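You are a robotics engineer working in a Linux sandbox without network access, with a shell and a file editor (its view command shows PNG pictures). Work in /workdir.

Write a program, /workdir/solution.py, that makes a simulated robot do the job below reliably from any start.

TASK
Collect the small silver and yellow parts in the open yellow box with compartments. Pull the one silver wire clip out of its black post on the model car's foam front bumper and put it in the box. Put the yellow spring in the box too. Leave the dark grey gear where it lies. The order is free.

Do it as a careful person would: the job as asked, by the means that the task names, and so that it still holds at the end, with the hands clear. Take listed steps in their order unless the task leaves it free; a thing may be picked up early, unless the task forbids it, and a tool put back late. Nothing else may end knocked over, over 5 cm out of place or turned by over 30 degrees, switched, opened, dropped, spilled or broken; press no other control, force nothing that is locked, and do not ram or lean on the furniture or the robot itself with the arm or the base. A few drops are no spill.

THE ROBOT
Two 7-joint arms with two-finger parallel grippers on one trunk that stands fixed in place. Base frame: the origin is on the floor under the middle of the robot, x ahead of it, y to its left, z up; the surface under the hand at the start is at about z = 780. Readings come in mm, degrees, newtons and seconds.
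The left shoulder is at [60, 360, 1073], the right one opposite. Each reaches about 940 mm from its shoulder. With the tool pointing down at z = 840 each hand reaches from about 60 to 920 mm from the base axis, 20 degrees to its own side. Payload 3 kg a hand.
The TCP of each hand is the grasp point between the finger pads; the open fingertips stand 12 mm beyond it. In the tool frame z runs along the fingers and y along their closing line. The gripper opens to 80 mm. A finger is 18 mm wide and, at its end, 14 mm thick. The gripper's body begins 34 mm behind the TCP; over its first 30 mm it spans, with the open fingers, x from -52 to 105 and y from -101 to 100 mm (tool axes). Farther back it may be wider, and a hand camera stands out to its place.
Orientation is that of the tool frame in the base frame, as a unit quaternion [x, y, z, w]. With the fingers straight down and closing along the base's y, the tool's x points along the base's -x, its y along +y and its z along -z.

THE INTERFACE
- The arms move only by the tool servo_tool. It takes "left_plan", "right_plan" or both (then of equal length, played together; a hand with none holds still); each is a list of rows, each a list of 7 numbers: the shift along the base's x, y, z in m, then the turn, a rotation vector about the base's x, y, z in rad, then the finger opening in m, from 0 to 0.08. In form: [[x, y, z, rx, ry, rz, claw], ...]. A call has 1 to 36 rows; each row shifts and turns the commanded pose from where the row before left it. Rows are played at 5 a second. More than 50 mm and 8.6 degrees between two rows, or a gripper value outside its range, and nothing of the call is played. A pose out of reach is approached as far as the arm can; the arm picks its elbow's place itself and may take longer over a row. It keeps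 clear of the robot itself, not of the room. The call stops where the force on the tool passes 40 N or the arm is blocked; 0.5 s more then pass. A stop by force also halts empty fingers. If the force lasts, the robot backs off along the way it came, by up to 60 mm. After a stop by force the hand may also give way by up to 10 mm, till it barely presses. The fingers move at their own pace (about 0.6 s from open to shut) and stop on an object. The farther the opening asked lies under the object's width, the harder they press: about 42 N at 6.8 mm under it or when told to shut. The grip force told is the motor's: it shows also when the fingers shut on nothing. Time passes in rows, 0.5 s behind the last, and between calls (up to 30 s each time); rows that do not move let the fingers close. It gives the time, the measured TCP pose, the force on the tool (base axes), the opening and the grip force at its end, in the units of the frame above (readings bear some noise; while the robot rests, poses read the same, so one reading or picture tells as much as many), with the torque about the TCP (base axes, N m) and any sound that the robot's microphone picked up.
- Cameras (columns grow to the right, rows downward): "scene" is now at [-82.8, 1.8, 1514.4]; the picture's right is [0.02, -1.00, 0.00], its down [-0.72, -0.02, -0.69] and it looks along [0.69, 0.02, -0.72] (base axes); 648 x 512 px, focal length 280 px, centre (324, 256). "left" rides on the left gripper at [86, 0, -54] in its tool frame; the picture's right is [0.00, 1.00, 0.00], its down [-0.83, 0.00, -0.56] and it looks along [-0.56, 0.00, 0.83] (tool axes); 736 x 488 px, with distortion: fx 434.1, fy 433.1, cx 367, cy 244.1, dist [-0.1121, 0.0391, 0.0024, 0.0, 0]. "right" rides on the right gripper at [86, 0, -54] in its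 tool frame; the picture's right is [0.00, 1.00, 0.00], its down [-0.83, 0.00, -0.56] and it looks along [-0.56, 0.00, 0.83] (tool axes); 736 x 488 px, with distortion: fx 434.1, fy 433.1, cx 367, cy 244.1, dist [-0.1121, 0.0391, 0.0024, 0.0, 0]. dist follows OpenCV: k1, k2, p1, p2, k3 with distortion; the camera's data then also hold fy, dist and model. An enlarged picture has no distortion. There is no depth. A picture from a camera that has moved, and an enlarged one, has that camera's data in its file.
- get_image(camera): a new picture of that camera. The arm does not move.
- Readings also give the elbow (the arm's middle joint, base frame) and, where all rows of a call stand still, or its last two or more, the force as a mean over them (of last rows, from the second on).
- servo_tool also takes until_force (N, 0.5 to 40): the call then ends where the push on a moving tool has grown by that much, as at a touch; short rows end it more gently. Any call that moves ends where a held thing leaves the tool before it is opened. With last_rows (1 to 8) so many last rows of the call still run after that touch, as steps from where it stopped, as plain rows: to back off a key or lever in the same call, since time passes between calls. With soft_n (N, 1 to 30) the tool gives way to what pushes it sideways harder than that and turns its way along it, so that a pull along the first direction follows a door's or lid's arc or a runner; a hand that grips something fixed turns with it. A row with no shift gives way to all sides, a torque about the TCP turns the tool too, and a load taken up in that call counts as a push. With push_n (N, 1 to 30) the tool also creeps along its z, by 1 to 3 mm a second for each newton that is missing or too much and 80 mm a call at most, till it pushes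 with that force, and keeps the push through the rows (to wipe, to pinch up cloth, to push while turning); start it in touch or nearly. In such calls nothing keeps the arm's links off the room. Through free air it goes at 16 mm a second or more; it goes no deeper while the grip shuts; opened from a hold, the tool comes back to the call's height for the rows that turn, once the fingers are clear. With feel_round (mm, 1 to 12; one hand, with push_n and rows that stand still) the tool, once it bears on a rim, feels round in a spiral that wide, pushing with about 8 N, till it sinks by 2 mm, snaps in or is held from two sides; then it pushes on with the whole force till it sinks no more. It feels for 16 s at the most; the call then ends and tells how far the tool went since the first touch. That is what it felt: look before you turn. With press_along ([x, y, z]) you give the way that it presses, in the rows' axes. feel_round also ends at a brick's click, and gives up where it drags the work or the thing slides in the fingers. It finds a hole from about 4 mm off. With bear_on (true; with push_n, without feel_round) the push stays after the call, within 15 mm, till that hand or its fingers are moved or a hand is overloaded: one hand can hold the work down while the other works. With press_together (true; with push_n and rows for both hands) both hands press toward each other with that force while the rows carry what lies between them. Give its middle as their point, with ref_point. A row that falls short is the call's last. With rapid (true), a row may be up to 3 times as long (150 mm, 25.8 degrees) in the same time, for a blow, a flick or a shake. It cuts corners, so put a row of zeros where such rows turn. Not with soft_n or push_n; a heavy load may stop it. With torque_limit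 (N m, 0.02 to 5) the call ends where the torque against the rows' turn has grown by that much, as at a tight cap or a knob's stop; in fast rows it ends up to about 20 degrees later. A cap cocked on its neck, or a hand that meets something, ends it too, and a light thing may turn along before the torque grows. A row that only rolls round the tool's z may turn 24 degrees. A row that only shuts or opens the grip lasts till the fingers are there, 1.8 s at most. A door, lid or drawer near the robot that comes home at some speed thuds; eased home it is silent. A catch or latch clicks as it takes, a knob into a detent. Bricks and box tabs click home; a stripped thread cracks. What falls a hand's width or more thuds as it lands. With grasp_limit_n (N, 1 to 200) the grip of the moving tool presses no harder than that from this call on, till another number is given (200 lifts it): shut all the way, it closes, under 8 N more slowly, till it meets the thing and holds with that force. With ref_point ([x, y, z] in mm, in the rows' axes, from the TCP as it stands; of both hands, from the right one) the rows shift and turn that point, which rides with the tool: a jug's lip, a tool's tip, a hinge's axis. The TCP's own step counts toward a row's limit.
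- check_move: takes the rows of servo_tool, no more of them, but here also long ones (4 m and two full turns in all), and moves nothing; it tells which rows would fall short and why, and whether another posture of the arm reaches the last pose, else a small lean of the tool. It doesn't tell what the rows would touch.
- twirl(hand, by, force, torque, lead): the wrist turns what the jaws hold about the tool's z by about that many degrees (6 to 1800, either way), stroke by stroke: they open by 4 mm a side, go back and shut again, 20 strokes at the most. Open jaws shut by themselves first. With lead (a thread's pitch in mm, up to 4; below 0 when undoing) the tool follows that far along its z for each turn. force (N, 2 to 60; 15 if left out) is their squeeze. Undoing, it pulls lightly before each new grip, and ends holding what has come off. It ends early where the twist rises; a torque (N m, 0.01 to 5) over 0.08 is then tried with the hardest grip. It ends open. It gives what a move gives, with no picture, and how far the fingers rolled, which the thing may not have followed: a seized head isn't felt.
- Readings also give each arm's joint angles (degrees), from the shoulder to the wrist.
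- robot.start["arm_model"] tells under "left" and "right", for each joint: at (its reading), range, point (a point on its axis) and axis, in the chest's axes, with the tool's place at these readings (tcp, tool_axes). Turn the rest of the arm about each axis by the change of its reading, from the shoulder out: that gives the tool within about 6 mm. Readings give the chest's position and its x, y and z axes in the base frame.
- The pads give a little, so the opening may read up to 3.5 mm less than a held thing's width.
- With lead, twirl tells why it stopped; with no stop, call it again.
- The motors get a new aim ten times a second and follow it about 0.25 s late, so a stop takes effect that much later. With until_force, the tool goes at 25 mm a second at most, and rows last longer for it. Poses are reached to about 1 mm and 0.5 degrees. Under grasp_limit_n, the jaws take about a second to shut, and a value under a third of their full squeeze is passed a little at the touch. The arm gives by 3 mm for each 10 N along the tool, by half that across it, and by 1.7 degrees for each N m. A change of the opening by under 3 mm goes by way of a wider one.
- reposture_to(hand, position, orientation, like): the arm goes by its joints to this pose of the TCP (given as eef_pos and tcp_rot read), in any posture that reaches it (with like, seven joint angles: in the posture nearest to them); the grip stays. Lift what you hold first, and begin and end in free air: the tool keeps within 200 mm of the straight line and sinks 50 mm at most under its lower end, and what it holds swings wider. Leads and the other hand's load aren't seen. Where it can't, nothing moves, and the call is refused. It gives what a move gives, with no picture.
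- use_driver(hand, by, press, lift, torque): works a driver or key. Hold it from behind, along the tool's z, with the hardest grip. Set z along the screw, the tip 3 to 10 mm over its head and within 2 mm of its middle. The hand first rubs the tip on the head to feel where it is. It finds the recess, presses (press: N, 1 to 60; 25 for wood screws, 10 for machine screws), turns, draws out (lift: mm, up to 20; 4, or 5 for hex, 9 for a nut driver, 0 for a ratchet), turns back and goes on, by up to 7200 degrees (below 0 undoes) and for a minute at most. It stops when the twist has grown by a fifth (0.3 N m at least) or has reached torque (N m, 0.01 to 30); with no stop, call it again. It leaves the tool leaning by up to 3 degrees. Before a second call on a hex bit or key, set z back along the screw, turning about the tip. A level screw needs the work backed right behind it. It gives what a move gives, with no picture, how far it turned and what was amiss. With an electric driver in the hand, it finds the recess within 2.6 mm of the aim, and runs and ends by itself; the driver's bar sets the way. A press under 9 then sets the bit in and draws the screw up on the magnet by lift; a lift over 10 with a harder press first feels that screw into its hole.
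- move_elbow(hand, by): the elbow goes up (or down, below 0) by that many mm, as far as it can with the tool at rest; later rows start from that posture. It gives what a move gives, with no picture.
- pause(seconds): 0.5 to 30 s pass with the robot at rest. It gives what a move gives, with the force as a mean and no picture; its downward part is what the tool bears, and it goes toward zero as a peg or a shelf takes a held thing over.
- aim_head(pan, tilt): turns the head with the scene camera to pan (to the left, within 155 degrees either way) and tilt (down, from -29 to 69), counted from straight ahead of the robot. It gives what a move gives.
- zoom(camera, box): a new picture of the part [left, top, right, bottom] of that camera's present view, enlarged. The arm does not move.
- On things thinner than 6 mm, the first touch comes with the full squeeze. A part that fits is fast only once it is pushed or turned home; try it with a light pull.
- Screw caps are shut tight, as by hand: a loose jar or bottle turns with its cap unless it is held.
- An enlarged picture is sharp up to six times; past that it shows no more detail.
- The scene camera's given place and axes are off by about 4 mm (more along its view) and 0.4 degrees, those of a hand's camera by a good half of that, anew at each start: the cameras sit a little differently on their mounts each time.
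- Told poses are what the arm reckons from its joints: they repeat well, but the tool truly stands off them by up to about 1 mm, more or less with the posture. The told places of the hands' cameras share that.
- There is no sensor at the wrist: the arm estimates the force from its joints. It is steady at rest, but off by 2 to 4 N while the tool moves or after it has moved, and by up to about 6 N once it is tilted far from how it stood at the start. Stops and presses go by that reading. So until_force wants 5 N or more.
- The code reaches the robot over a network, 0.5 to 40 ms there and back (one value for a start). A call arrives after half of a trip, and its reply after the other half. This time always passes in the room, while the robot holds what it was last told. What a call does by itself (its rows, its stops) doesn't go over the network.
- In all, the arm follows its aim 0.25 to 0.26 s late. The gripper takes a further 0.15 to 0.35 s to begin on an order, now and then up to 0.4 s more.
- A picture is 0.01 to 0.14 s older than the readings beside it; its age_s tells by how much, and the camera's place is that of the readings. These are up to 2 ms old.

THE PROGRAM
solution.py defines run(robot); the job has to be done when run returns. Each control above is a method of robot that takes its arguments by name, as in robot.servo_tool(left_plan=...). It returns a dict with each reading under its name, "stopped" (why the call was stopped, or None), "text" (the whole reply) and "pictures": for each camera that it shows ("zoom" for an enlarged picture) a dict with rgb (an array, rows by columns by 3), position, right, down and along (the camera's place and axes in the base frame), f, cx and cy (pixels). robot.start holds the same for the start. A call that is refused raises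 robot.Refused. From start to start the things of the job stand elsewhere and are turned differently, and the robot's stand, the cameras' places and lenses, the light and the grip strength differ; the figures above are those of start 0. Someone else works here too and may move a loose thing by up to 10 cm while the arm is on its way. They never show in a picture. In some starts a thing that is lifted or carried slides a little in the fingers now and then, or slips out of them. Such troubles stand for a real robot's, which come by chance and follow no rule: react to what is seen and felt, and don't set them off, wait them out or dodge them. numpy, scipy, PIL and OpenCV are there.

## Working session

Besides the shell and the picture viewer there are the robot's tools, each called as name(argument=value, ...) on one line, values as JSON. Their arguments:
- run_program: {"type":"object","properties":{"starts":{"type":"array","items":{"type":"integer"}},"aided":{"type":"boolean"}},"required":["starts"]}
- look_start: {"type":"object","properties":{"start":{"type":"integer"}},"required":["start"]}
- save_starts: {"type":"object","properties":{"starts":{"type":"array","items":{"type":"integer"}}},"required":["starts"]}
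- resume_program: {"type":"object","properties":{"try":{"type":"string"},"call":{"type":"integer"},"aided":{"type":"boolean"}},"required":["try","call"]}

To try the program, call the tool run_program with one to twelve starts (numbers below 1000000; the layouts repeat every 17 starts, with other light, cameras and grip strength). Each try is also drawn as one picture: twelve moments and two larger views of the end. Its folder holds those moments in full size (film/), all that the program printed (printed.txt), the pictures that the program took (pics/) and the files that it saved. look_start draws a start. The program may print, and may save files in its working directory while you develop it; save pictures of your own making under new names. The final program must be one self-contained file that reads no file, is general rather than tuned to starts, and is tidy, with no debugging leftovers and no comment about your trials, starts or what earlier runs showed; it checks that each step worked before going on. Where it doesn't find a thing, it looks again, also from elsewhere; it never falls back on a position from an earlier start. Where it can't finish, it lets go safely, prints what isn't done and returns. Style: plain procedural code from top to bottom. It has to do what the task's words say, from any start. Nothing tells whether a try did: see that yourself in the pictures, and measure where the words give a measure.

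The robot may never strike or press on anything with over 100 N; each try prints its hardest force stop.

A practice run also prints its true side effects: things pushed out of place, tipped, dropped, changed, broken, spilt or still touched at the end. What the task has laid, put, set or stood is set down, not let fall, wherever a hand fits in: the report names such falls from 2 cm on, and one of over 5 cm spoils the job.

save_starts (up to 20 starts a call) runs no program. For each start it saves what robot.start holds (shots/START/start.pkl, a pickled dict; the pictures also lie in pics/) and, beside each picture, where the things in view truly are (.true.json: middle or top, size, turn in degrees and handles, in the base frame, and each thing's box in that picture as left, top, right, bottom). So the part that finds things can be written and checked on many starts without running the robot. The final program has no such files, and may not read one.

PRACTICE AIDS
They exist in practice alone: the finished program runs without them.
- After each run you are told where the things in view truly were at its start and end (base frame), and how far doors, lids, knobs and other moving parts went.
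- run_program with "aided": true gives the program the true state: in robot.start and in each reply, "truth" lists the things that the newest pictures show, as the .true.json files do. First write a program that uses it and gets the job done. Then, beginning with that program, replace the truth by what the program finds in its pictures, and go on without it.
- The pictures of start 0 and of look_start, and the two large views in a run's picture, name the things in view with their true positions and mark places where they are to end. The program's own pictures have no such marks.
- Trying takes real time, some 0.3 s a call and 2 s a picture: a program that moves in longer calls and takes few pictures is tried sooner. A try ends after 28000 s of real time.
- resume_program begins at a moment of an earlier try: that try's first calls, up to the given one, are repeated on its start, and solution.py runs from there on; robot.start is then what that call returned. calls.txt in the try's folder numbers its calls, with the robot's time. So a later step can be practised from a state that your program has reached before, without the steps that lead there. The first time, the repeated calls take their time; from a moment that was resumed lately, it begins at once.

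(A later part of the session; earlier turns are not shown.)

View /workdir/v/a.png

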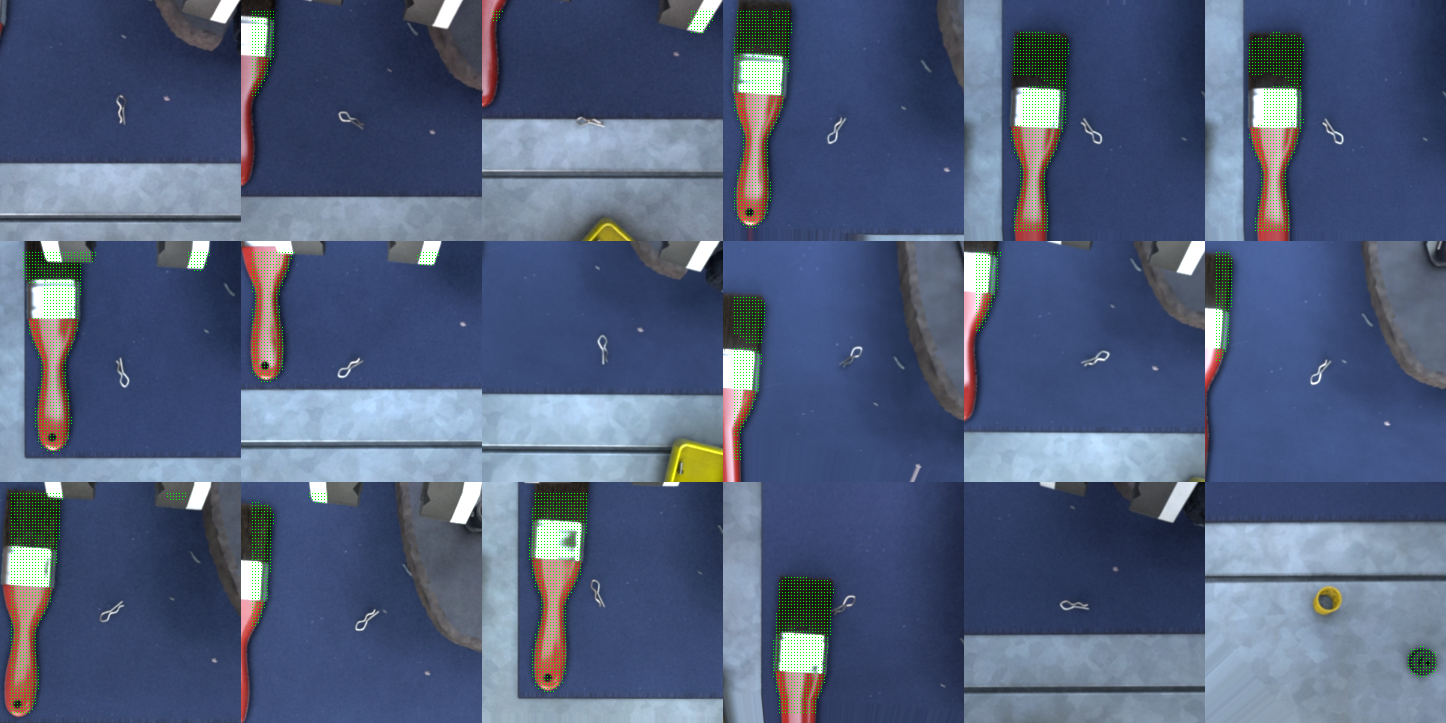

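run_program(starts=[29,30,31,32,33,34,35,36,37,38,39,40])

```text
start 29: the program ran to its end; ended at 250 s after 246 calls; force stops 0; side effects: none; picture: runs/036_start29/film.png
truly, at the start (base frame, mm): front left body pad middle [790.0, 87.0, 922.0], turned to -0.0 degrees (shut -12.0, open 12.0); body clip middle [786.0, 87.0, 912.0], turned -90.0 degrees; parts tray middle [428.0, -19.0, 795.0], turned -13.0 degrees; shock spring middle [520.0, -210.0, 802.0], turned -90.0 degrees; socket screw middle [487.0, 19.0, 786.0], turned -8.0 degrees; socket screw middle [433.0, 34.0, 786.0], turned 169.0 degrees; front left wheel nut middle [700.0, 4.0, 880.0], turned -90.0 degrees; front left wheel hub middle [712.0, 4.0, 880.0], turned to -0.0 degrees (shut 0.0, open 360.0); front left wheel middle [722.0, 4.0, 880.0], turned -90.0 degrees; front left tyre warmer middle [722.0, 4.0, 879.0], turned -90.0 degrees; front left steering knuckle middle [732.0, 4.0, 882.0], turned to 0.0 degrees (shut -18.0, open 18.0); socket screw middle [481.0, -39.0, 786.0], turned 3.0 degrees; socket screw middle [449.0, -35.0, 786.0], turned 149.0 degrees; rear left wheel nut middle [700.0, -326.0, 880.0], turned -90.0 degrees; rear left body pad middle [750.0, -384.0, 955.0], turned to -0.0 degrees (shut -12.0, open 12.0); rear left wheel hub middle [711.0, -326.0, 880.0], turned to 0.0 degrees (shut 0.0, open 360.0)
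truly, at the end (base frame, mm): front left body pad middle [790.0, 87.0, 922.0], turned to 2.8 degrees (shut -12.0, open 12.0); body clip middle [518.0, -1.0, 781.0], turned -7.0 degrees; parts tray middle [428.0, -19.0, 795.0], turned -13.0 degrees; shock spring middle [426.0, 3.0, 806.0], turned -42.0 degrees; microfibre cloth middle [461.0, 729.0, 783.0], its own corners [[284.0, 887.0, 783.0], [305.0, 564.0, 784.0], [628.0, 578.0, 783.0], [607.0, 900.0, 785.0]], 100% lying open; pinion gear middle [460.0, -310.0, 787.0], turned -90.0 degrees; hex driver middle [703.0, -570.0, 792.0], turned -2.0 degrees; hex driver middle [700.0, -602.0, 792.0], turned 1.0 degrees; hex driver middle [697.0, -634.0, 792.0], turned 4.0 degrees; wheel wrench middle [660.0, -710.0, 793.0], turned -6.0 degrees; rear left wheel nut middle [700.0, -326.0, 880.0], turned -90.0 degrees
truly, parts that move: front left body pad turns from -12 (shut) to 12 (open) degrees: -0 at the start, -0 to 2.8 on the way, 2.8 at the end; front left wheel hub turns from 0 (shut) to 360 (open) degrees: -0 at the start, -0 to -0 on the way, -0 at the end; front left steering knuckle turns from -18 (shut) to 18 (open) degrees: 0 at the start, 0 to 0 on the way, 0 at the end; rear left body pad turns from -12 (shut) to 12 (open) degrees: -0 at the start, -0 to -0 on the way, -0 at the end; rear left wheel hub turns from 0 (shut) to 360 (open) degrees: 0 at the start, 0 to 0 on the way, 0 at the end; left battery strap turns from 0 (shut) to 100 (open) degrees: -0 at the start, -0 to -0 on the way, -0 at the end; motor fan rotor turns from 0 (shut) to 360 (open) degrees: 0 at the start, 0 to 0 on the way, 0 at the end; car power button slides from 0 (shut) to 2 (open) mm: -0 at the start, -0 to -0 on the way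, -0 at the end
Not done: the wire clip was not seen in the box.

start 30: the program ran to its end; ended at 132 s after 104 calls; force stops 0; side effects: none; picture: runs/036_start30/film.png
truly, at the start (base frame, mm): front left body pad middle [840.0, 137.0, 922.0], turned to -0.0 degrees (shut -12.0, open 12.0); body clip middle [836.0, 137.0, 912.0], turned -90.0 degrees; parts tray middle [488.0, 160.0, 795.0], turned 118.0 degrees; shock spring middle [570.0, -160.0, 802.0], turned -90.0 degrees; socket screw middle [468.0, 213.0, 786.0], turned 134.0 degrees; socket screw middle [486.0, 186.0, 786.0], turned -81.0 degrees; socket screw middle [421.0, 180.0, 786.0], turned 123.0 degrees; rear left wheel nut middle [750.0, -276.0, 880.0], turned -90.0 degrees; rear left wheel hub middle [761.0, -276.0, 880.0], turned to 0.0 degrees (shut 0.0, open 360.0); rear left body pad middle [800.0, -334.0, 955.0], turned to -0.0 degrees (shut -12.0, open 12.0); socket screw middle [444.0, 129.0, 786.0], turned -60.0 degrees; socket screw middle [527.0, 149.0, 786.0], turned -176.0 degrees; rear left wheel middle [772.0, -276.0, 880.0], turned -90.0 degrees; rear left tyre warmer middle [771.0, -276.0, 879.0], turned -90.0 degrees; front left wheel nut middle [750.0, 54.0, 880.0], turned -90.0 degrees; black battery plug middle [838.0, -104.0, 888.0], turned -90.0 degrees
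truly, at the end (base frame, mm): front left body pad middle [840.0, 137.0, 922.0], turned to 1.0 degrees (shut -12.0, open 12.0); body clip middle [499.0, 217.0, 785.0], turned -61.0 degrees; parts tray middle [488.0, 160.0, 795.0], turned 118.0 degrees; shock spring middle [469.0, 142.0, 806.0], turned -2.0 degrees; microfibre cloth middle [511.0, 779.0, 783.0], its own corners [[334.0, 937.0, 783.0], [355.0, 614.0, 784.0], [678.0, 628.0, 783.0], [657.0, 950.0, 785.0]], 100% lying open; hex driver middle [747.0, -584.0, 792.0], turned 4.0 degrees; hex driver middle [750.0, -552.0, 792.0], turned 1.0 degrees; pinion gear middle [510.0, -260.0, 787.0], turned -90.0 degrees; hex driver middle [753.0, -520.0, 792.0], turned -2.0 degrees
truly, parts that move: front left body pad turns from -12 (shut) to 12 (open) degrees: -0 at the start, -0 to 1 on the way, 1 at the end; rear left wheel hub turns from 0 (shut) to 360 (open) degrees: 0 at the start, 0 to 0 on the way, 0 at the end; rear left body pad turns from -12 (shut) to 12 (open) degrees: -0 at the start, -0 to -0 on the way, -0 at the end; front left wheel hub turns from 0 (shut) to 360 (open) degrees: -0 at the start, -0 to -0 on the way, -0 at the end; motor fan rotor turns from 0 (shut) to 360 (open) degrees: 0 at the start, 0 to 0 on the way, 0 at the end; front left steering knuckle turns from -18 (shut) to 18 (open) degrees: 0 at the start, 0 to 0 on the way, 0 at the end; middle body pad turns from -4 (shut) to 44 (open) degrees: -0 at the start, -0 to -0 on the way, -0 at the end; car power button slides from 0 (shut) to 2 (open) mm: -0 at the start, -0 to -0 on the way, -0 at the end

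start 31: the program ran to its end; ended at 132 s after 102 calls; force stops 0; side effects: none; picture: runs/036_start31/film.png
truly, at the start (base frame, mm): front left body pad middle [790.0, 187.0, 922.0], turned to -0.0 degrees (shut -12.0, open 12.0); body clip middle [786.0, 187.0, 912.0], turned -90.0 degrees; parts tray middle [499.0, 105.0, 795.0], turned -84.0 degrees; shock spring middle [520.0, -110.0, 802.0], turned -90.0 degrees; rear left wheel nut middle [700.0, -226.0, 880.0], turned -90.0 degrees; rear left body pad middle [750.0, -284.0, 955.0], turned to -0.0 degrees (shut -12.0, open 12.0); rear left wheel hub middle [712.0, -226.0, 880.0], turned to 0.0 degrees (shut 0.0, open 360.0); rear left wheel middle [722.0, -226.0, 880.0], turned -90.0 degrees; rear left tyre warmer middle [721.0, -226.0, 879.0], turned -90.0 degrees; black battery plug middle [788.0, -54.0, 888.0], turned -90.0 degrees; left battery strap middle [803.0, -115.0, 881.0], turned to -0.0 degrees (shut 0.0, open 100.0); battery pack middle [803.0, -120.0, 867.0], turned -90.0 degrees; black battery lead middle [836.0, -31.0, 923.0]; motor fan rotor middle [779.0, 0.0, 876.0], turned to 0.0 degrees (shut 0.0, open 360.0); front left wheel nut middle [700.0, 104.0, 880.0], turned -90.0 degrees; front left wheel hub middle [712.0, 104.0, 880.0], turned to -0.0 degrees (shut 0.0, open 360.0)
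truly, at the end (base frame, mm): front left body pad middle [790.0, 187.0, 922.0], turned to -2.8 degrees (shut -12.0, open 12.0); body clip middle [474.0, 70.0, 785.0], turned -171.0 degrees; parts tray middle [499.0, 105.0, 795.0], turned -84.0 degrees; shock spring middle [518.0, 114.0, 806.0], turned -24.0 degrees; hex driver middle [697.0, -534.0, 792.0], turned 4.0 degrees; hex driver middle [700.0, -502.0, 792.0], turned 1.0 degrees; wheel wrench middle [660.0, -610.0, 793.0], turned -6.0 degrees; microfibre cloth middle [461.0, 829.0, 783.0], its own corners [[284.0, 987.0, 783.0], [305.0, 664.0, 784.0], [628.0, 678.0, 783.0], [607.0, 1000.0, 785.0]], 100% lying open; hex driver middle [703.0, -470.0, 792.0], turned -2.0 degrees; sponge middle [710.0, 510.0, 796.0]
truly, parts that move: front left body pad turns from -12 (shut) to 12 (open) degrees: -0 at the start, -2.9 to -0 on the way, -2.8 at the end; rear left body pad turns from -12 (shut) to 12 (open) degrees: -0 at the start, -0 to -0 on the way, -0 at the end; rear left wheel hub turns from 0 (shut) to 360 (open) degrees: 0 at the start, 0 to 0 on the way, 0 at the end; left battery strap turns from 0 (shut) to 100 (open) degrees: -0 at the start, -0 to -0 on the way, -0 at the end; motor fan rotor turns from 0 (shut) to 360 (open) degrees: 0 at the start, 0 to 0 on the way, 0 at the end; front left wheel hub turns from 0 (shut) to 360 (open) degrees: -0 at the start, -0 to -0 on the way, 0 at the end; front left steering knuckle turns from -18 (shut) to 18 (open) degrees: 0 at the start, 0 to 0 on the way, 0 at the end; car power button slides from 0 (shut) to 2 (open) mm: -0 at the start, -0 to -0 on the way, -0 at the end

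start 32: the program ran to its end; ended at 138 s after 102 calls; force stops 0; side effects: none; picture: runs/036_start32/film.png
truly, at the start (base frame, mm): front left body pad middle [790.0, 137.0, 922.0], turned to -0.0 degrees (shut -12.0, open 12.0); body clip middle [786.0, 137.0, 912.0], turned -90.0 degrees; parts tray middle [389.0, 187.0, 795.0], turned -39.0 degrees; shock spring middle [520.0, -160.0, 802.0], turned -90.0 degrees; rear left wheel nut middle [700.0, -276.0, 880.0], turned -90.0 degrees; rear left wheel hub middle [711.0, -276.0, 880.0], turned to 0.0 degrees (shut 0.0, open 360.0); rear left wheel middle [722.0, -276.0, 880.0], turned -90.0 degrees; rear left tyre warmer middle [721.0, -276.0, 879.0], turned -90.0 degrees; black battery plug middle [788.0, -104.0, 888.0], turned -90.0 degrees; left battery strap middle [803.0, -165.0, 881.0], turned to -0.0 degrees (shut 0.0, open 100.0); battery pack middle [803.0, -170.0, 867.0], turned -90.0 degrees; motor fan rotor middle [779.0, -50.0, 876.0], turned to 0.0 degrees (shut 0.0, open 360.0); black battery lead middle [836.0, -81.0, 923.0]; pinion gear middle [460.0, -260.0, 787.0], turned -90.0 degrees; dusting brush middle [730.0, 340.0, 791.0], turned -4.0 degrees; leaf crumb middle [715.0, -246.0, 784.0], turned -112.0 degrees
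truly, at the end (base frame, mm): front left body pad middle [790.0, 137.0, 922.0], turned to -0.3 degrees (shut -12.0, open 12.0); body clip middle [404.0, 128.0, 785.0], turned 147.0 degrees; parts tray middle [389.0, 187.0, 795.0], turned -39.0 degrees; shock spring middle [397.0, 209.0, 806.0], turned -68.0 degrees; microfibre cloth middle [461.0, 779.0, 783.0], its own corners [[284.0, 937.0, 783.0], [305.0, 614.0, 784.0], [628.0, 628.0, 783.0], [607.0, 950.0, 785.0]], 100% lying open; hex driver middle [697.0, -584.0, 792.0], turned 4.0 degrees; hex driver middle [700.0, -552.0, 792.0], turned 1.0 degrees; hex driver middle [703.0, -520.0, 792.0], turned -2.0 degrees; wheel wrench middle [660.0, -660.0, 793.0], turned -6.0 degrees; pinion gear middle [460.0, -260.0, 787.0], turned -90.0 degrees; socket screw middle [364.0, 249.0, 786.0], turned 72.0 degrees; socket screw middle [417.0, 233.0, 786.0], turned 143.0 degrees; sponge middle [710.0, 460.0, 796.0]
truly, parts that move: front left body pad turns from -12 (shut) to 12 (open) degrees: -0 at the start, -0.8 to -0 on the way, -0.3 at the end; rear left wheel hub turns from 0 (shut) to 360 (open) degrees: 0 at the start, 0 to 0 on the way, 0 at the end; left battery strap turns from 0 (shut) to 100 (open) degrees: -0 at the start, -0 to -0 on the way, -0 at the end; motor fan rotor turns from 0 (shut) to 360 (open) degrees: 0 at the start, 0 to 0 on the way, 0 at the end; front left wheel hub turns from 0 (shut) to 360 (open) degrees: -0 at the start, -0 to -0 on the way, -0 at the end; front left steering knuckle turns from -18 (shut) to 18 (open) degrees: 0 at the start, 0 to 0 on the way, 0 at the end; middle body pad turns from -4 (shut) to 44 (open) degrees: -0 at the start, -0 to -0 on the way, -0 at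 the end; car power button slides from 0 (shut) to 2 (open) mm: -0 at the start, -0 to -0 on the way, -0 at the end

start 33: the program ran to its end; ended at 774 s after 643 calls; force stops 0; side effects: none; picture: runs/036_start33/film.png
truly, at the start (base frame, mm): front left body pad middle [790.0, 87.0, 922.0], turned to -0.0 degrees (shut -12.0, open 12.0); body clip middle [786.0, 87.0, 912.0], turned -90.0 degrees; parts tray middle [361.0, -12.0, 795.0], turned -80.0 degrees; shock spring middle [520.0, -210.0, 802.0], turned -90.0 degrees; rear left body pad middle [750.0, -384.0, 955.0], turned to -0.0 degrees (shut -12.0, open 12.0); rear left wheel nut middle [700.0, -326.0, 880.0], turned -90.0 degrees; rear left wheel hub middle [711.0, -326.0, 880.0], turned to 0.0 degrees (shut 0.0, open 360.0); rear left wheel middle [722.0, -326.0, 880.0], turned -90.0 degrees; rear left tyre warmer middle [721.0, -326.0, 879.0], turned -90.0 degrees; black battery plug middle [788.0, -154.0, 888.0], turned -90.0 degrees; black battery lead middle [836.0, -131.0, 923.0]; left battery strap middle [803.0, -215.0, 881.0], turned to -0.0 degrees (shut 0.0, open 100.0); motor fan rotor middle [779.0, -100.0, 876.0], turned to 0.0 degrees (shut 0.0, open 360.0); battery pack middle [803.0, -220.0, 867.0], turned -90.0 degrees; front left wheel nut middle [700.0, 4.0, 880.0], turned -90.0 degrees; front left wheel hub middle [712.0, 4.0, 880.0], turned to -0.0 degrees (shut 0.0, open 360.0)
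truly, at the end (base frame, mm): body clip middle [352.0, -61.0, 787.0], turned -104.0 degrees; parts tray middle [361.0, -12.0, 795.0], turned -80.0 degrees; shock spring middle [380.0, -3.0, 806.0], turned -20.0 degrees; microfibre cloth middle [461.0, 729.0, 783.0], its own corners [[284.0, 887.0, 783.0], [305.0, 564.0, 784.0], [628.0, 578.0, 783.0], [607.0, 900.0, 785.0]], 100% lying open; pinion gear middle [460.0, -310.0, 787.0], turned -90.0 degrees; hex driver middle [703.0, -570.0, 792.0], turned -2.0 degrees; hex driver middle [700.0, -602.0, 792.0], turned 1.0 degrees; hex driver middle [697.0, -634.0, 792.0], turned 4.0 degrees; wheel wrench middle [660.0, -710.0, 793.0], turned -6.0 degrees; rear left wheel nut middle [700.0, -326.0, 880.0], turned -90.0 degrees
truly, parts that move: front left body pad turns from -12 (shut) to 12 (open) degrees: -0 at the start, -0 to 5 on the way, 5 at the end; rear left body pad turns from -12 (shut) to 12 (open) degrees: -0 at the start, -0 to -0 on the way, -0 at the end; rear left wheel hub turns from 0 (shut) to 360 (open) degrees: 0 at the start, 0 to 0 on the way, 0 at the end; left battery strap turns from 0 (shut) to 100 (open) degrees: -0 at the start, -0 to -0 on the way, -0 at the end; motor fan rotor turns from 0 (shut) to 360 (open) degrees: 0 at the start, 0 to 0 on the way, -0 at the end; front left wheel hub turns from 0 (shut) to 360 (open) degrees: -0 at the start, -0 to -0 on the way, -0 at the end; front left steering knuckle turns from -18 (shut) to 18 (open) degrees: 0 at the start, 0 to 0 on the way, 0 at the end; front right body pad turns from -12 (shut) to 12 (open) degrees: -0 at the start, -0 to -0 on the way, -0 at the end
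Not done: the wire clip was not seen in the box.

start 34: the program ran to its end; ended at 138 s after 106 calls; force stops 0; side effects: none; picture: runs/036_start34/film.png
truly, at the start (base frame, mm): front left body pad middle [740.0, 187.0, 922.0], turned to -0.0 degrees (shut -12.0, open 12.0); body clip middle [736.0, 187.0, 912.0], turned -90.0 degrees; parts tray middle [382.0, 7.0, 795.0], turned -89.0 degrees; shock spring middle [470.0, -110.0, 802.0], turned -90.0 degrees; rear left body pad middle [700.0, -284.0, 955.0], turned to -0.0 degrees (shut -12.0, open 12.0); rear left wheel nut middle [650.0, -226.0, 880.0], turned -90.0 degrees; rear left wheel hub middle [662.0, -226.0, 880.0], turned to 0.0 degrees (shut 0.0, open 360.0); rear left wheel middle [672.0, -226.0, 880.0], turned -90.0 degrees; rear left tyre warmer middle [671.0, -226.0, 879.0], turned -90.0 degrees; left battery strap middle [753.0, -115.0, 881.0], turned to -0.0 degrees (shut 0.0, open 100.0); front left wheel nut middle [650.0, 104.0, 880.0], turned -90.0 degrees; front left wheel hub middle [662.0, 104.0, 880.0], turned to -0.0 degrees (shut 0.0, open 360.0); battery pack middle [753.0, -120.0, 867.0], turned -90.0 degrees; front left wheel middle [672.0, 104.0, 880.0], turned -90.0 degrees; front left tyre warmer middle [672.0, 104.0, 879.0], turned -90.0 degrees; front left steering knuckle middle [682.0, 104.0, 882.0], turned to 0.0 degrees (shut -18.0, open 18.0)
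truly, at the end (base frame, mm): front left body pad middle [740.0, 187.0, 922.0], turned to 0.8 degrees (shut -12.0, open 12.0); body clip middle [354.0, -26.0, 785.0], turned -178.0 degrees; parts tray middle [382.0, 7.0, 795.0], turned -89.0 degrees; shock spring middle [402.0, 13.0, 806.0], turned -29.0 degrees; hex driver middle [647.0, -534.0, 792.0], turned 4.0 degrees; hex driver middle [650.0, -502.0, 792.0], turned 1.0 degrees; wheel wrench middle [610.0, -610.0, 793.0], turned -6.0 degrees; hex driver middle [653.0, -470.0, 792.0], turned -2.0 degrees; microfibre cloth middle [411.0, 829.0, 783.0], its own corners [[234.0, 987.0, 783.0], [255.0, 664.0, 784.0], [578.0, 678.0, 783.0], [557.0, 1000.0, 785.0]], 100% lying open; sponge middle [660.0, 510.0, 796.0]; pliers middle [661.0, -678.0, 788.0], turned 5.0 degrees; rear left body pad middle [700.0, -284.0, 955.0], turned to -0.0 degrees (shut -12.0, open 12.0)
truly, parts that move: front left body pad turns from -12 (shut) to 12 (open) degrees: -0 at the start, -0 to 0.8 on the way, 0.8 at the end; rear left body pad turns from -12 (shut) to 12 (open) degrees: -0 at the start, -0 to -0 on the way, -0 at the end; rear left wheel hub turns from 0 (shut) to 360 (open) degrees: 0 at the start, 0 to 0 on the way, 0 at the end; left battery strap turns from 0 (shut) to 100 (open) degrees: -0 at the start, -0 to -0 on the way, -0 at the end; front left wheel hub turns from 0 (shut) to 360 (open) degrees: -0 at the start, -0 to -0 on the way, -0 at the end; front left steering knuckle turns from -18 (shut) to 18 (open) degrees: 0 at the start, 0 to 0 on the way, 0 at the end; rear right body pad turns from -12 (shut) to 12 (open) degrees: -0 at the start, -0 to -0 on the way, -0 at the end; right battery strap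 turns from 0 (shut) to 100 (open) degrees: -0 at the start, -0 to -0 on the way, -0 at the end

start 35: the program ran to its end; ended at 197 s after 162 calls; force stops 0; side effects: none; picture: runs/036_start35/film.png
truly, at the start (base frame, mm): front left body pad middle [840.0, 87.0, 922.0], turned to -0.0 degrees (shut -12.0, open 12.0); body clip middle [836.0, 87.0, 912.0], turned -90.0 degrees; parts tray middle [479.0, 201.0, 795.0], turned 88.0 degrees; shock spring middle [570.0, -210.0, 802.0], turned -90.0 degrees; socket screw middle [507.0, 172.0, 786.0], turned 154.0 degrees; socket screw middle [491.0, 225.0, 786.0], turned -111.0 degrees; socket screw middle [489.0, 257.0, 786.0], turned 103.0 degrees; socket screw middle [444.0, 143.0, 786.0], turned -161.0 degrees; socket screw middle [431.0, 252.0, 786.0], turned 92.0 degrees; rear left wheel nut middle [750.0, -326.0, 880.0], turned -90.0 degrees; front left wheel nut middle [750.0, 4.0, 880.0], turned -90.0 degrees; rear left body pad middle [800.0, -384.0, 955.0], turned to -0.0 degrees (shut -12.0, open 12.0); rear left wheel hub middle [761.0, -326.0, 880.0], turned to 0.0 degrees (shut 0.0, open 360.0); front left wheel hub middle [762.0, 4.0, 880.0], turned to -0.0 degrees (shut 0.0, open 360.0); rear left wheel middle [772.0, -326.0, 880.0], turned -90.0 degrees; pinion gear middle [510.0, -310.0, 787.0], turned -90.0 degrees
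truly, at the end (base frame, mm): front left body pad middle [840.0, 87.0, 922.0], turned to 3.6 degrees (shut -12.0, open 12.0); body clip middle [515.0, 255.0, 785.0], turned 67.0 degrees; parts tray middle [479.0, 201.0, 795.0], turned 88.0 degrees; shock spring middle [451.0, 197.0, 806.0], turned -19.0 degrees; microfibre cloth middle [511.0, 729.0, 783.0], its own corners [[334.0, 887.0, 783.0], [355.0, 564.0, 784.0], [678.0, 578.0, 783.0], [657.0, 900.0, 785.0]], 100% lying open; pinion gear middle [510.0, -310.0, 787.0], turned -90.0 degrees; socket screw middle [431.0, 252.0, 786.0], turned 92.0 degrees; socket screw middle [489.0, 257.0, 786.0], turned 103.0 degrees; hex driver middle [750.0, -602.0, 792.0], turned 1.0 degrees; hex driver middle [753.0, -570.0, 792.0], turned -2.0 degrees; hex driver middle [747.0, -634.0, 792.0], turned 4.0 degrees
truly, parts that move: front left body pad turns from -12 (shut) to 12 (open) degrees: -0 at the start, -0 to 3.6 on the way, 3.6 at the end; rear left body pad turns from -12 (shut) to 12 (open) degrees: -0 at the start, -0 to -0 on the way, -0 at the end; rear left wheel hub turns from 0 (shut) to 360 (open) degrees: 0 at the start, 0 to 0 on the way, 0 at the end; front left wheel hub turns from 0 (shut) to 360 (open) degrees: -0 at the start, -0 to -0 on the way, -0 at the end; left battery strap turns from 0 (shut) to 100 (open) degrees: -0 at the start, -0 to -0 on the way, -0 at the end; motor fan rotor turns from 0 (shut) to 360 (open) degrees: 0 at the start, 0 to 0 on the way, -0 at the end; front left steering knuckle turns from -18 (shut) to 18 (open) degrees: 0 at the start, 0 to 0 on the way, 0 at the end; car power button slides from 0 (shut) to 2 (open) mm: -0 at the start, -0 to -0 on the way, -0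 at the end

start 36: the program ran to its end; ended at 127 s after 106 calls; force stops 0; side effects: none; picture: runs/036_start36/film.png
truly, at the start (base frame, mm): front left body pad middle [790.0, 137.0, 922.0], turned to -0.0 degrees (shut -12.0, open 12.0); body clip middle [786.0, 137.0, 912.0], turned -90.0 degrees; parts tray middle [407.0, 228.0, 795.0], turned -42.0 degrees; shock spring middle [520.0, -160.0, 802.0], turned -90.0 degrees; rear left wheel nut middle [700.0, -276.0, 880.0], turned -90.0 degrees; rear left wheel hub middle [711.0, -276.0, 880.0], turned to 0.0 degrees (shut 0.0, open 360.0); rear left wheel middle [722.0, -276.0, 880.0], turned -90.0 degrees; rear left tyre warmer middle [721.0, -276.0, 879.0], turned -90.0 degrees; black battery plug middle [788.0, -104.0, 888.0], turned -90.0 degrees; pinion gear middle [460.0, -260.0, 787.0], turned -90.0 degrees; left battery strap middle [803.0, -165.0, 881.0], turned to -0.0 degrees (shut 0.0, open 100.0); battery pack middle [803.0, -170.0, 867.0], turned -90.0 degrees; motor fan rotor middle [779.0, -50.0, 876.0], turned to 0.0 degrees (shut 0.0, open 360.0); black battery lead middle [836.0, -81.0, 923.0]; front left wheel nut middle [700.0, 54.0, 880.0], turned -90.0 degrees; leaf crumb middle [715.0, -246.0, 784.0], turned -112.0 degrees
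truly, at the end (base frame, mm): front left body pad middle [790.0, 137.0, 922.0], turned to -1.8 degrees (shut -12.0, open 12.0); body clip middle [412.0, 182.0, 785.0], turned -126.0 degrees; parts tray middle [407.0, 228.0, 795.0], turned -42.0 degrees; shock spring middle [416.0, 247.0, 806.0], turned -73.0 degrees; microfibre cloth middle [461.0, 779.0, 783.0], its own corners [[284.0, 937.0, 783.0], [305.0, 614.0, 784.0], [628.0, 628.0, 783.0], [607.0, 950.0, 785.0]], 100% lying open; socket screw middle [385.0, 292.0, 786.0], turned 69.0 degrees; hex driver middle [697.0, -584.0, 792.0], turned 4.0 degrees; hex driver middle [700.0, -552.0, 792.0], turned 1.0 degrees; hex driver middle [703.0, -520.0, 792.0], turned -2.0 degrees; socket screw middle [438.0, 272.0, 786.0], turned 140.0 degrees; wheel wrench middle [660.0, -660.0, 793.0], turned -6.0 degrees; pinion gear middle [460.0, -260.0, 787.0], turned -90.0 degrees; socket screw middle [367.0, 224.0, 786.0], turned 24.0 degrees; sponge middle [710.0, 460.0, 796.0]
truly, parts that move: front left body pad turns from -12 (shut) to 12 (open) degrees: -0 at the start, -1.8 to -0 on the way, -1.8 at the end; rear left wheel hub turns from 0 (shut) to 360 (open) degrees: 0 at the start, 0 to 0 on the way, 0 at the end; left battery strap turns from 0 (shut) to 100 (open) degrees: -0 at the start, -0 to -0 on the way, -0 at the end; motor fan rotor turns from 0 (shut) to 360 (open) degrees: 0 at the start, 0 to 0 on the way, 0 at the end; front left wheel hub turns from 0 (shut) to 360 (open) degrees: -0 at the start, -0 to -0 on the way, -0 at the end; front left steering knuckle turns from -18 (shut) to 18 (open) degrees: 0 at the start, 0 to 0 on the way, 0 at the end; middle body pad turns from -4 (shut) to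 44 (open) degrees: -0 at the start, -0 to -0 on the way, -0 at the end; front right steering knuckle turns from -18 (shut) to 18 (open) degrees: -0 at the start, -0 to -0 on the way, -0 at the end

start 37: the program ran to its end; ended at 192 s after 156 calls; force stops 0; side effects: none; picture: runs/036_start37/film.png
truly, at the start (base frame, mm): front left body pad middle [840.0, 137.0, 922.0], turned to -0.0 degrees (shut -12.0, open 12.0); parts tray middle [416.0, -99.0, 795.0], turned -144.0 degrees; shock spring middle [570.0, -160.0, 802.0], turned -90.0 degrees; rear left wheel nut middle [750.0, -276.0, 880.0], turned -90.0 degrees; rear left wheel hub middle [761.0, -276.0, 880.0], turned to 0.0 degrees (shut 0.0, open 360.0); rear left body pad middle [800.0, -334.0, 955.0], turned to -0.0 degrees (shut -12.0, open 12.0); rear left wheel middle [772.0, -276.0, 880.0], turned -90.0 degrees; rear left tyre warmer middle [771.0, -276.0, 879.0], turned -90.0 degrees; pinion gear middle [510.0, -260.0, 787.0], turned -90.0 degrees; dry grass stalk middle [697.0, -348.0, 784.0], turned -112.0 degrees; leaf crumb middle [765.0, -246.0, 784.0], turned -112.0 degrees; leaf crumb middle [771.0, -287.0, 784.0], turned -112.0 degrees; left battery strap middle [853.0, -165.0, 881.0], turned to -0.0 degrees (shut 0.0, open 100.0); front left wheel nut middle [750.0, 54.0, 880.0], turned -90.0 degrees; dusting brush middle [780.0, 340.0, 791.0], turned -4.0 degrees; black battery plug middle [838.0, -104.0, 888.0], turned -90.0 degrees
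truly, at the end (base frame, mm): front left body pad middle [840.0, 137.0, 922.0], turned to -0.1 degrees (shut -12.0, open 12.0); body clip middle [367.0, -100.0, 785.0], turned 42.0 degrees; parts tray middle [416.0, -99.0, 795.0], turned -144.0 degrees; shock spring middle [432.0, -112.0, 806.0], turned -83.0 degrees; microfibre cloth middle [511.0, 779.0, 783.0], its own corners [[334.0, 937.0, 783.0], [355.0, 614.0, 784.0], [678.0, 628.0, 783.0], [657.0, 950.0, 785.0]], 100% lying open; hex driver middle [747.0, -584.0, 792.0], turned 4.0 degrees; hex driver middle [750.0, -552.0, 792.0], turned 1.0 degrees; pinion gear middle [510.0, -260.0, 787.0], turned -90.0 degrees; hex driver middle [753.0, -520.0, 792.0], turned -2.0 degrees
truly, parts that move: front left body pad turns from -12 (shut) to 12 (open) degrees: -0 at the start, -0.1 to -0 on the way, -0.1 at the end; rear left wheel hub turns from 0 (shut) to 360 (open) degrees: 0 at the start, 0 to 0 on the way, 0 at the end; rear left body pad turns from -12 (shut) to 12 (open) degrees: -0 at the start, -0 to -0 on the way, -0 at the end; left battery strap turns from 0 (shut) to 100 (open) degrees: -0 at the start, -0 to -0 on the way, -0 at the end; motor fan rotor turns from 0 (shut) to 360 (open) degrees: 0 at the start, 0 to 0 on the way, 0 at the end; front left wheel hub turns from 0 (shut) to 360 (open) degrees: -0 at the start, -0 to -0 on the way, -0 at the end; front left steering knuckle turns from -18 (shut) to 18 (open) degrees: 0 at the start, 0 to 0 on the way, 0 at the end; car power button slides from 0 (shut) to 2 (open) mm: -0 at the start, -0 to -0 on the way, -0 at the end

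start 38: the program ran to its end; ended at 136 s after 102 calls; force stops 0; side effects: none; picture: runs/036_start38/film.png
truly, at the start (base frame, mm): front left body pad middle [790.0, 187.0, 922.0], turned to -0.0 degrees (shut -12.0, open 12.0); body clip middle [786.0, 187.0, 912.0], turned -90.0 degrees; parts tray middle [344.0, -124.0, 795.0], turned -2.0 degrees; shock spring middle [520.0, -110.0, 802.0], turned -90.0 degrees; rear left body pad middle [750.0, -284.0, 955.0], turned to -0.0 degrees (shut -12.0, open 12.0); rear left wheel nut middle [700.0, -226.0, 880.0], turned -90.0 degrees; rear left wheel hub middle [712.0, -226.0, 880.0], turned to 0.0 degrees (shut 0.0, open 360.0); rear left wheel middle [722.0, -226.0, 880.0], turned -90.0 degrees; rear left tyre warmer middle [721.0, -226.0, 879.0], turned -90.0 degrees; left battery strap middle [803.0, -115.0, 881.0], turned to -0.0 degrees (shut 0.0, open 100.0); battery pack middle [803.0, -120.0, 867.0], turned -90.0 degrees; black battery plug middle [788.0, -54.0, 888.0], turned -90.0 degrees; black battery lead middle [836.0, -31.0, 923.0]; leaf crumb middle [715.0, -196.0, 784.0], turned -112.0 degrees; front left wheel nut middle [700.0, 104.0, 880.0], turned -90.0 degrees; plastic shaving middle [681.0, -275.0, 784.0], turned -112.0 degrees
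truly, at the end (base frame, mm): front left body pad middle [790.0, 187.0, 922.0], turned to 1.1 degrees (shut -12.0, open 12.0); body clip middle [389.0, -163.0, 785.0], turned 178.0 degrees; parts tray middle [344.0, -124.0, 795.0], turned -2.0 degrees; shock spring middle [338.0, -104.0, 806.0], turned -32.0 degrees; hex driver middle [697.0, -534.0, 792.0], turned 4.0 degrees; hex driver middle [700.0, -502.0, 792.0], turned 1.0 degrees; wheel wrench middle [660.0, -610.0, 793.0], turned -6.0 degrees; hex driver middle [703.0, -470.0, 792.0], turned -2.0 degrees; sponge middle [710.0, 510.0, 796.0]
truly, parts that move: front left body pad turns from -12 (shut) to 12 (open) degrees: -0 at the start, -0 to 1.1 on the way, 1.1 at the end; rear left body pad turns from -12 (shut) to 12 (open) degrees: -0 at the start, -0 to -0 on the way, -0 at the end; rear left wheel hub turns from 0 (shut) to 360 (open) degrees: 0 at the start, 0 to 0 on the way, 0 at the end; left battery strap turns from 0 (shut) to 100 (open) degrees: -0 at the start, -0 to -0 on the way, -0 at the end; front left wheel hub turns from 0 (shut) to 360 (open) degrees: -0 at the start, -0 to -0 on the way, -0 at the end; front left steering knuckle turns from -18 (shut) to 18 (open) degrees: 0 at the start, 0 to 0 on the way, 0 at the end; motor fan rotor turns from 0 (shut) to 360 (open) degrees: 0 at the start, 0 to 0 on the way, 0 at the end; middle body pad turns from -4 (shut) to 44 (open) degrees: -0 at the start, -0 to -0 on the way, -0 at the end

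start 39: the program ran to its end; ended at 147 s after 104 calls; force stops 0; side effects: none; picture: runs/036_start39/film.png
truly, at the start (base frame, mm): front left body pad middle [790.0, 137.0, 922.0], turned to -0.0 degrees (shut -12.0, open 12.0); body clip middle [786.0, 137.0, 912.0], turned -90.0 degrees; parts tray middle [342.0, -80.0, 795.0], turned -154.0 degrees; shock spring middle [520.0, -160.0, 802.0], turned -90.0 degrees; rear left wheel nut middle [700.0, -276.0, 880.0], turned -90.0 degrees; rear left body pad middle [750.0, -334.0, 955.0], turned to -0.0 degrees (shut -12.0, open 12.0); rear left wheel hub middle [711.0, -276.0, 880.0], turned to 0.0 degrees (shut 0.0, open 360.0); rear left wheel middle [722.0, -276.0, 880.0], turned -90.0 degrees; rear left tyre warmer middle [721.0, -276.0, 879.0], turned -90.0 degrees; pinion gear middle [460.0, -260.0, 787.0], turned -90.0 degrees; left battery strap middle [803.0, -165.0, 881.0], turned to -0.0 degrees (shut 0.0, open 100.0); dry grass stalk middle [647.0, -348.0, 784.0], turned -112.0 degrees; black battery plug middle [788.0, -104.0, 888.0], turned -90.0 degrees; battery pack middle [803.0, -170.0, 867.0], turned -90.0 degrees; leaf crumb middle [715.0, -246.0, 784.0], turned -112.0 degrees; leaf crumb middle [721.0, -287.0, 784.0], turned -112.0 degrees
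truly, at the end (base frame, mm): front left body pad middle [790.0, 137.0, 922.0], turned to -0.6 degrees (shut -12.0, open 12.0); body clip middle [300.0, -68.0, 785.0], turned 116.0 degrees; parts tray middle [342.0, -80.0, 795.0], turned -154.0 degrees; shock spring middle [358.0, -97.0, 806.0], turned -4.0 degrees; microfibre cloth middle [461.0, 779.0, 783.0], its own corners [[284.0, 937.0, 783.0], [305.0, 614.0, 784.0], [628.0, 628.0, 783.0], [607.0, 950.0, 785.0]], 100% lying open; hex driver middle [697.0, -584.0, 792.0], turned 4.0 degrees; hex driver middle [700.0, -552.0, 792.0], turned 1.0 degrees; hex driver middle [703.0, -520.0, 792.0], turned -2.0 degrees; wheel wrench middle [660.0, -660.0, 793.0], turned -6.0 degrees; pinion gear middle [460.0, -260.0, 787.0], turned -90.0 degrees; sponge middle [710.0, 460.0, 796.0]
truly, parts that move: front left body pad turns from -12 (shut) to 12 (open) degrees: -0 at the start, -1 to -0 on the way, -0.6 at the end; rear left body pad turns from -12 (shut) to 12 (open) degrees: -0 at the start, -0 to -0 on the way, -0 at the end; rear left wheel hub turns from 0 (shut) to 360 (open) degrees: 0 at the start, 0 to 0 on the way, 0 at the end; left battery strap turns from 0 (shut) to 100 (open) degrees: -0 at the start, -0 to -0 on the way, -0 at the end; front left wheel hub turns from 0 (shut) to 360 (open) degrees: -0 at the start, -0 to -0 on the way, -0 at the end; front left steering knuckle turns from -18 (shut) to 18 (open) degrees: 0 at the start, 0 to 0 on the way, 0 at the end; motor fan rotor turns from 0 (shut) to 360 (open) degrees: 0 at the start, 0 to 0 on the way, 0 at the end; front right body pad turns from -12 (shut) to 12 (open) degrees: -0 at the start, -0 to -0 on the way, -0 at the end

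start 40: the program ran to its end; ended at 133 s after 105 calls; force stops 0; side effects: none; picture: runs/036_start40/film.png
truly, at the start (base frame, mm): front left body pad middle [790.0, 87.0, 922.0], turned to -0.0 degrees (shut -12.0, open 12.0); body clip middle [786.0, 87.0, 912.0], turned -90.0 degrees; parts tray middle [343.0, -147.0, 795.0], turned 38.0 degrees; shock spring middle [520.0, -210.0, 802.0], turned -90.0 degrees; rear left wheel nut middle [700.0, -326.0, 880.0], turned -90.0 degrees; rear left body pad middle [750.0, -384.0, 955.0], turned to -0.0 degrees (shut -12.0, open 12.0); rear left wheel hub middle [712.0, -326.0, 880.0], turned to 0.0 degrees (shut 0.0, open 360.0); rear left wheel middle [722.0, -326.0, 880.0], turned -90.0 degrees; rear left tyre warmer middle [722.0, -326.0, 879.0], turned -90.0 degrees; pinion gear middle [460.0, -310.0, 787.0], turned -90.0 degrees; dry grass stalk middle [647.0, -397.0, 784.0], turned -112.0 degrees; plastic shaving middle [681.0, -375.0, 784.0], turned -112.0 degrees; leaf crumb middle [715.0, -296.0, 784.0], turned -112.0 degrees; left battery strap middle [804.0, -215.0, 881.0], turned to -0.0 degrees (shut 0.0, open 100.0); leaf crumb middle [721.0, -337.0, 784.0], turned -112.0 degrees; battery pack middle [804.0, -220.0, 867.0], turned -90.0 degrees
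truly, at the end (base frame, mm): front left body pad middle [790.0, 87.0, 922.0], turned to 0.7 degrees (shut -12.0, open 12.0); body clip middle [402.0, -149.0, 785.0], turned -139.0 degrees; parts tray middle [343.0, -147.0, 795.0], turned 38.0 degrees; shock spring middle [324.0, -135.0, 806.0], turned -71.0 degrees; microfibre cloth middle [461.0, 729.0, 783.0], its own corners [[284.0, 887.0, 783.0], [305.0, 564.0, 784.0], [627.0, 578.0, 783.0], [607.0, 900.0, 785.0]], 100% lying open; pinion gear middle [460.0, -310.0, 787.0], turned -90.0 degrees; hex driver middle [703.0, -570.0, 792.0], turned -2.0 degrees; hex driver middle [700.0, -602.0, 792.0], turned 1.0 degrees; hex driver middle [697.0, -634.0, 792.0], turned 4.0 degrees; wheel wrench middle [660.0, -710.0, 793.0], turned -6.0 degrees; rear left wheel nut middle [700.0, -326.0, 880.0], turned -90.0 degrees
truly, parts that move: front left body pad turns from -12 (shut) to 12 (open) degrees: -0 at the start, -0 to 0.7 on the way, 0.7 at the end; rear left body pad turns from -12 (shut) to 12 (open) degrees: -0 at the start, -0 to -0 on the way, -0 at the end; rear left wheel hub turns from 0 (shut) to 360 (open) degrees: 0 at the start, 0 to 0 on the way, 0 at the end; left battery strap turns from 0 (shut) to 100 (open) degrees: -0 at the start, -0 to -0 on the way, -0 at the end; front left wheel hub turns from 0 (shut) to 360 (open) degrees: -0 at the start, -0 to -0 on the way, -0 at the end; front left steering knuckle turns from -18 (shut) to 18 (open) degrees: 0 at the start, 0 to 0 on the way, 0 at the end; motor fan rotor turns from 0 (shut) to 360 (open) degrees: 0 at the start, 0 to 0 on the way, 0 at the end; front right body pad turns from -12 (shut) to 12 (open) degrees: -0 at the start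, -0 to -0 on the way, -0 at the end
```

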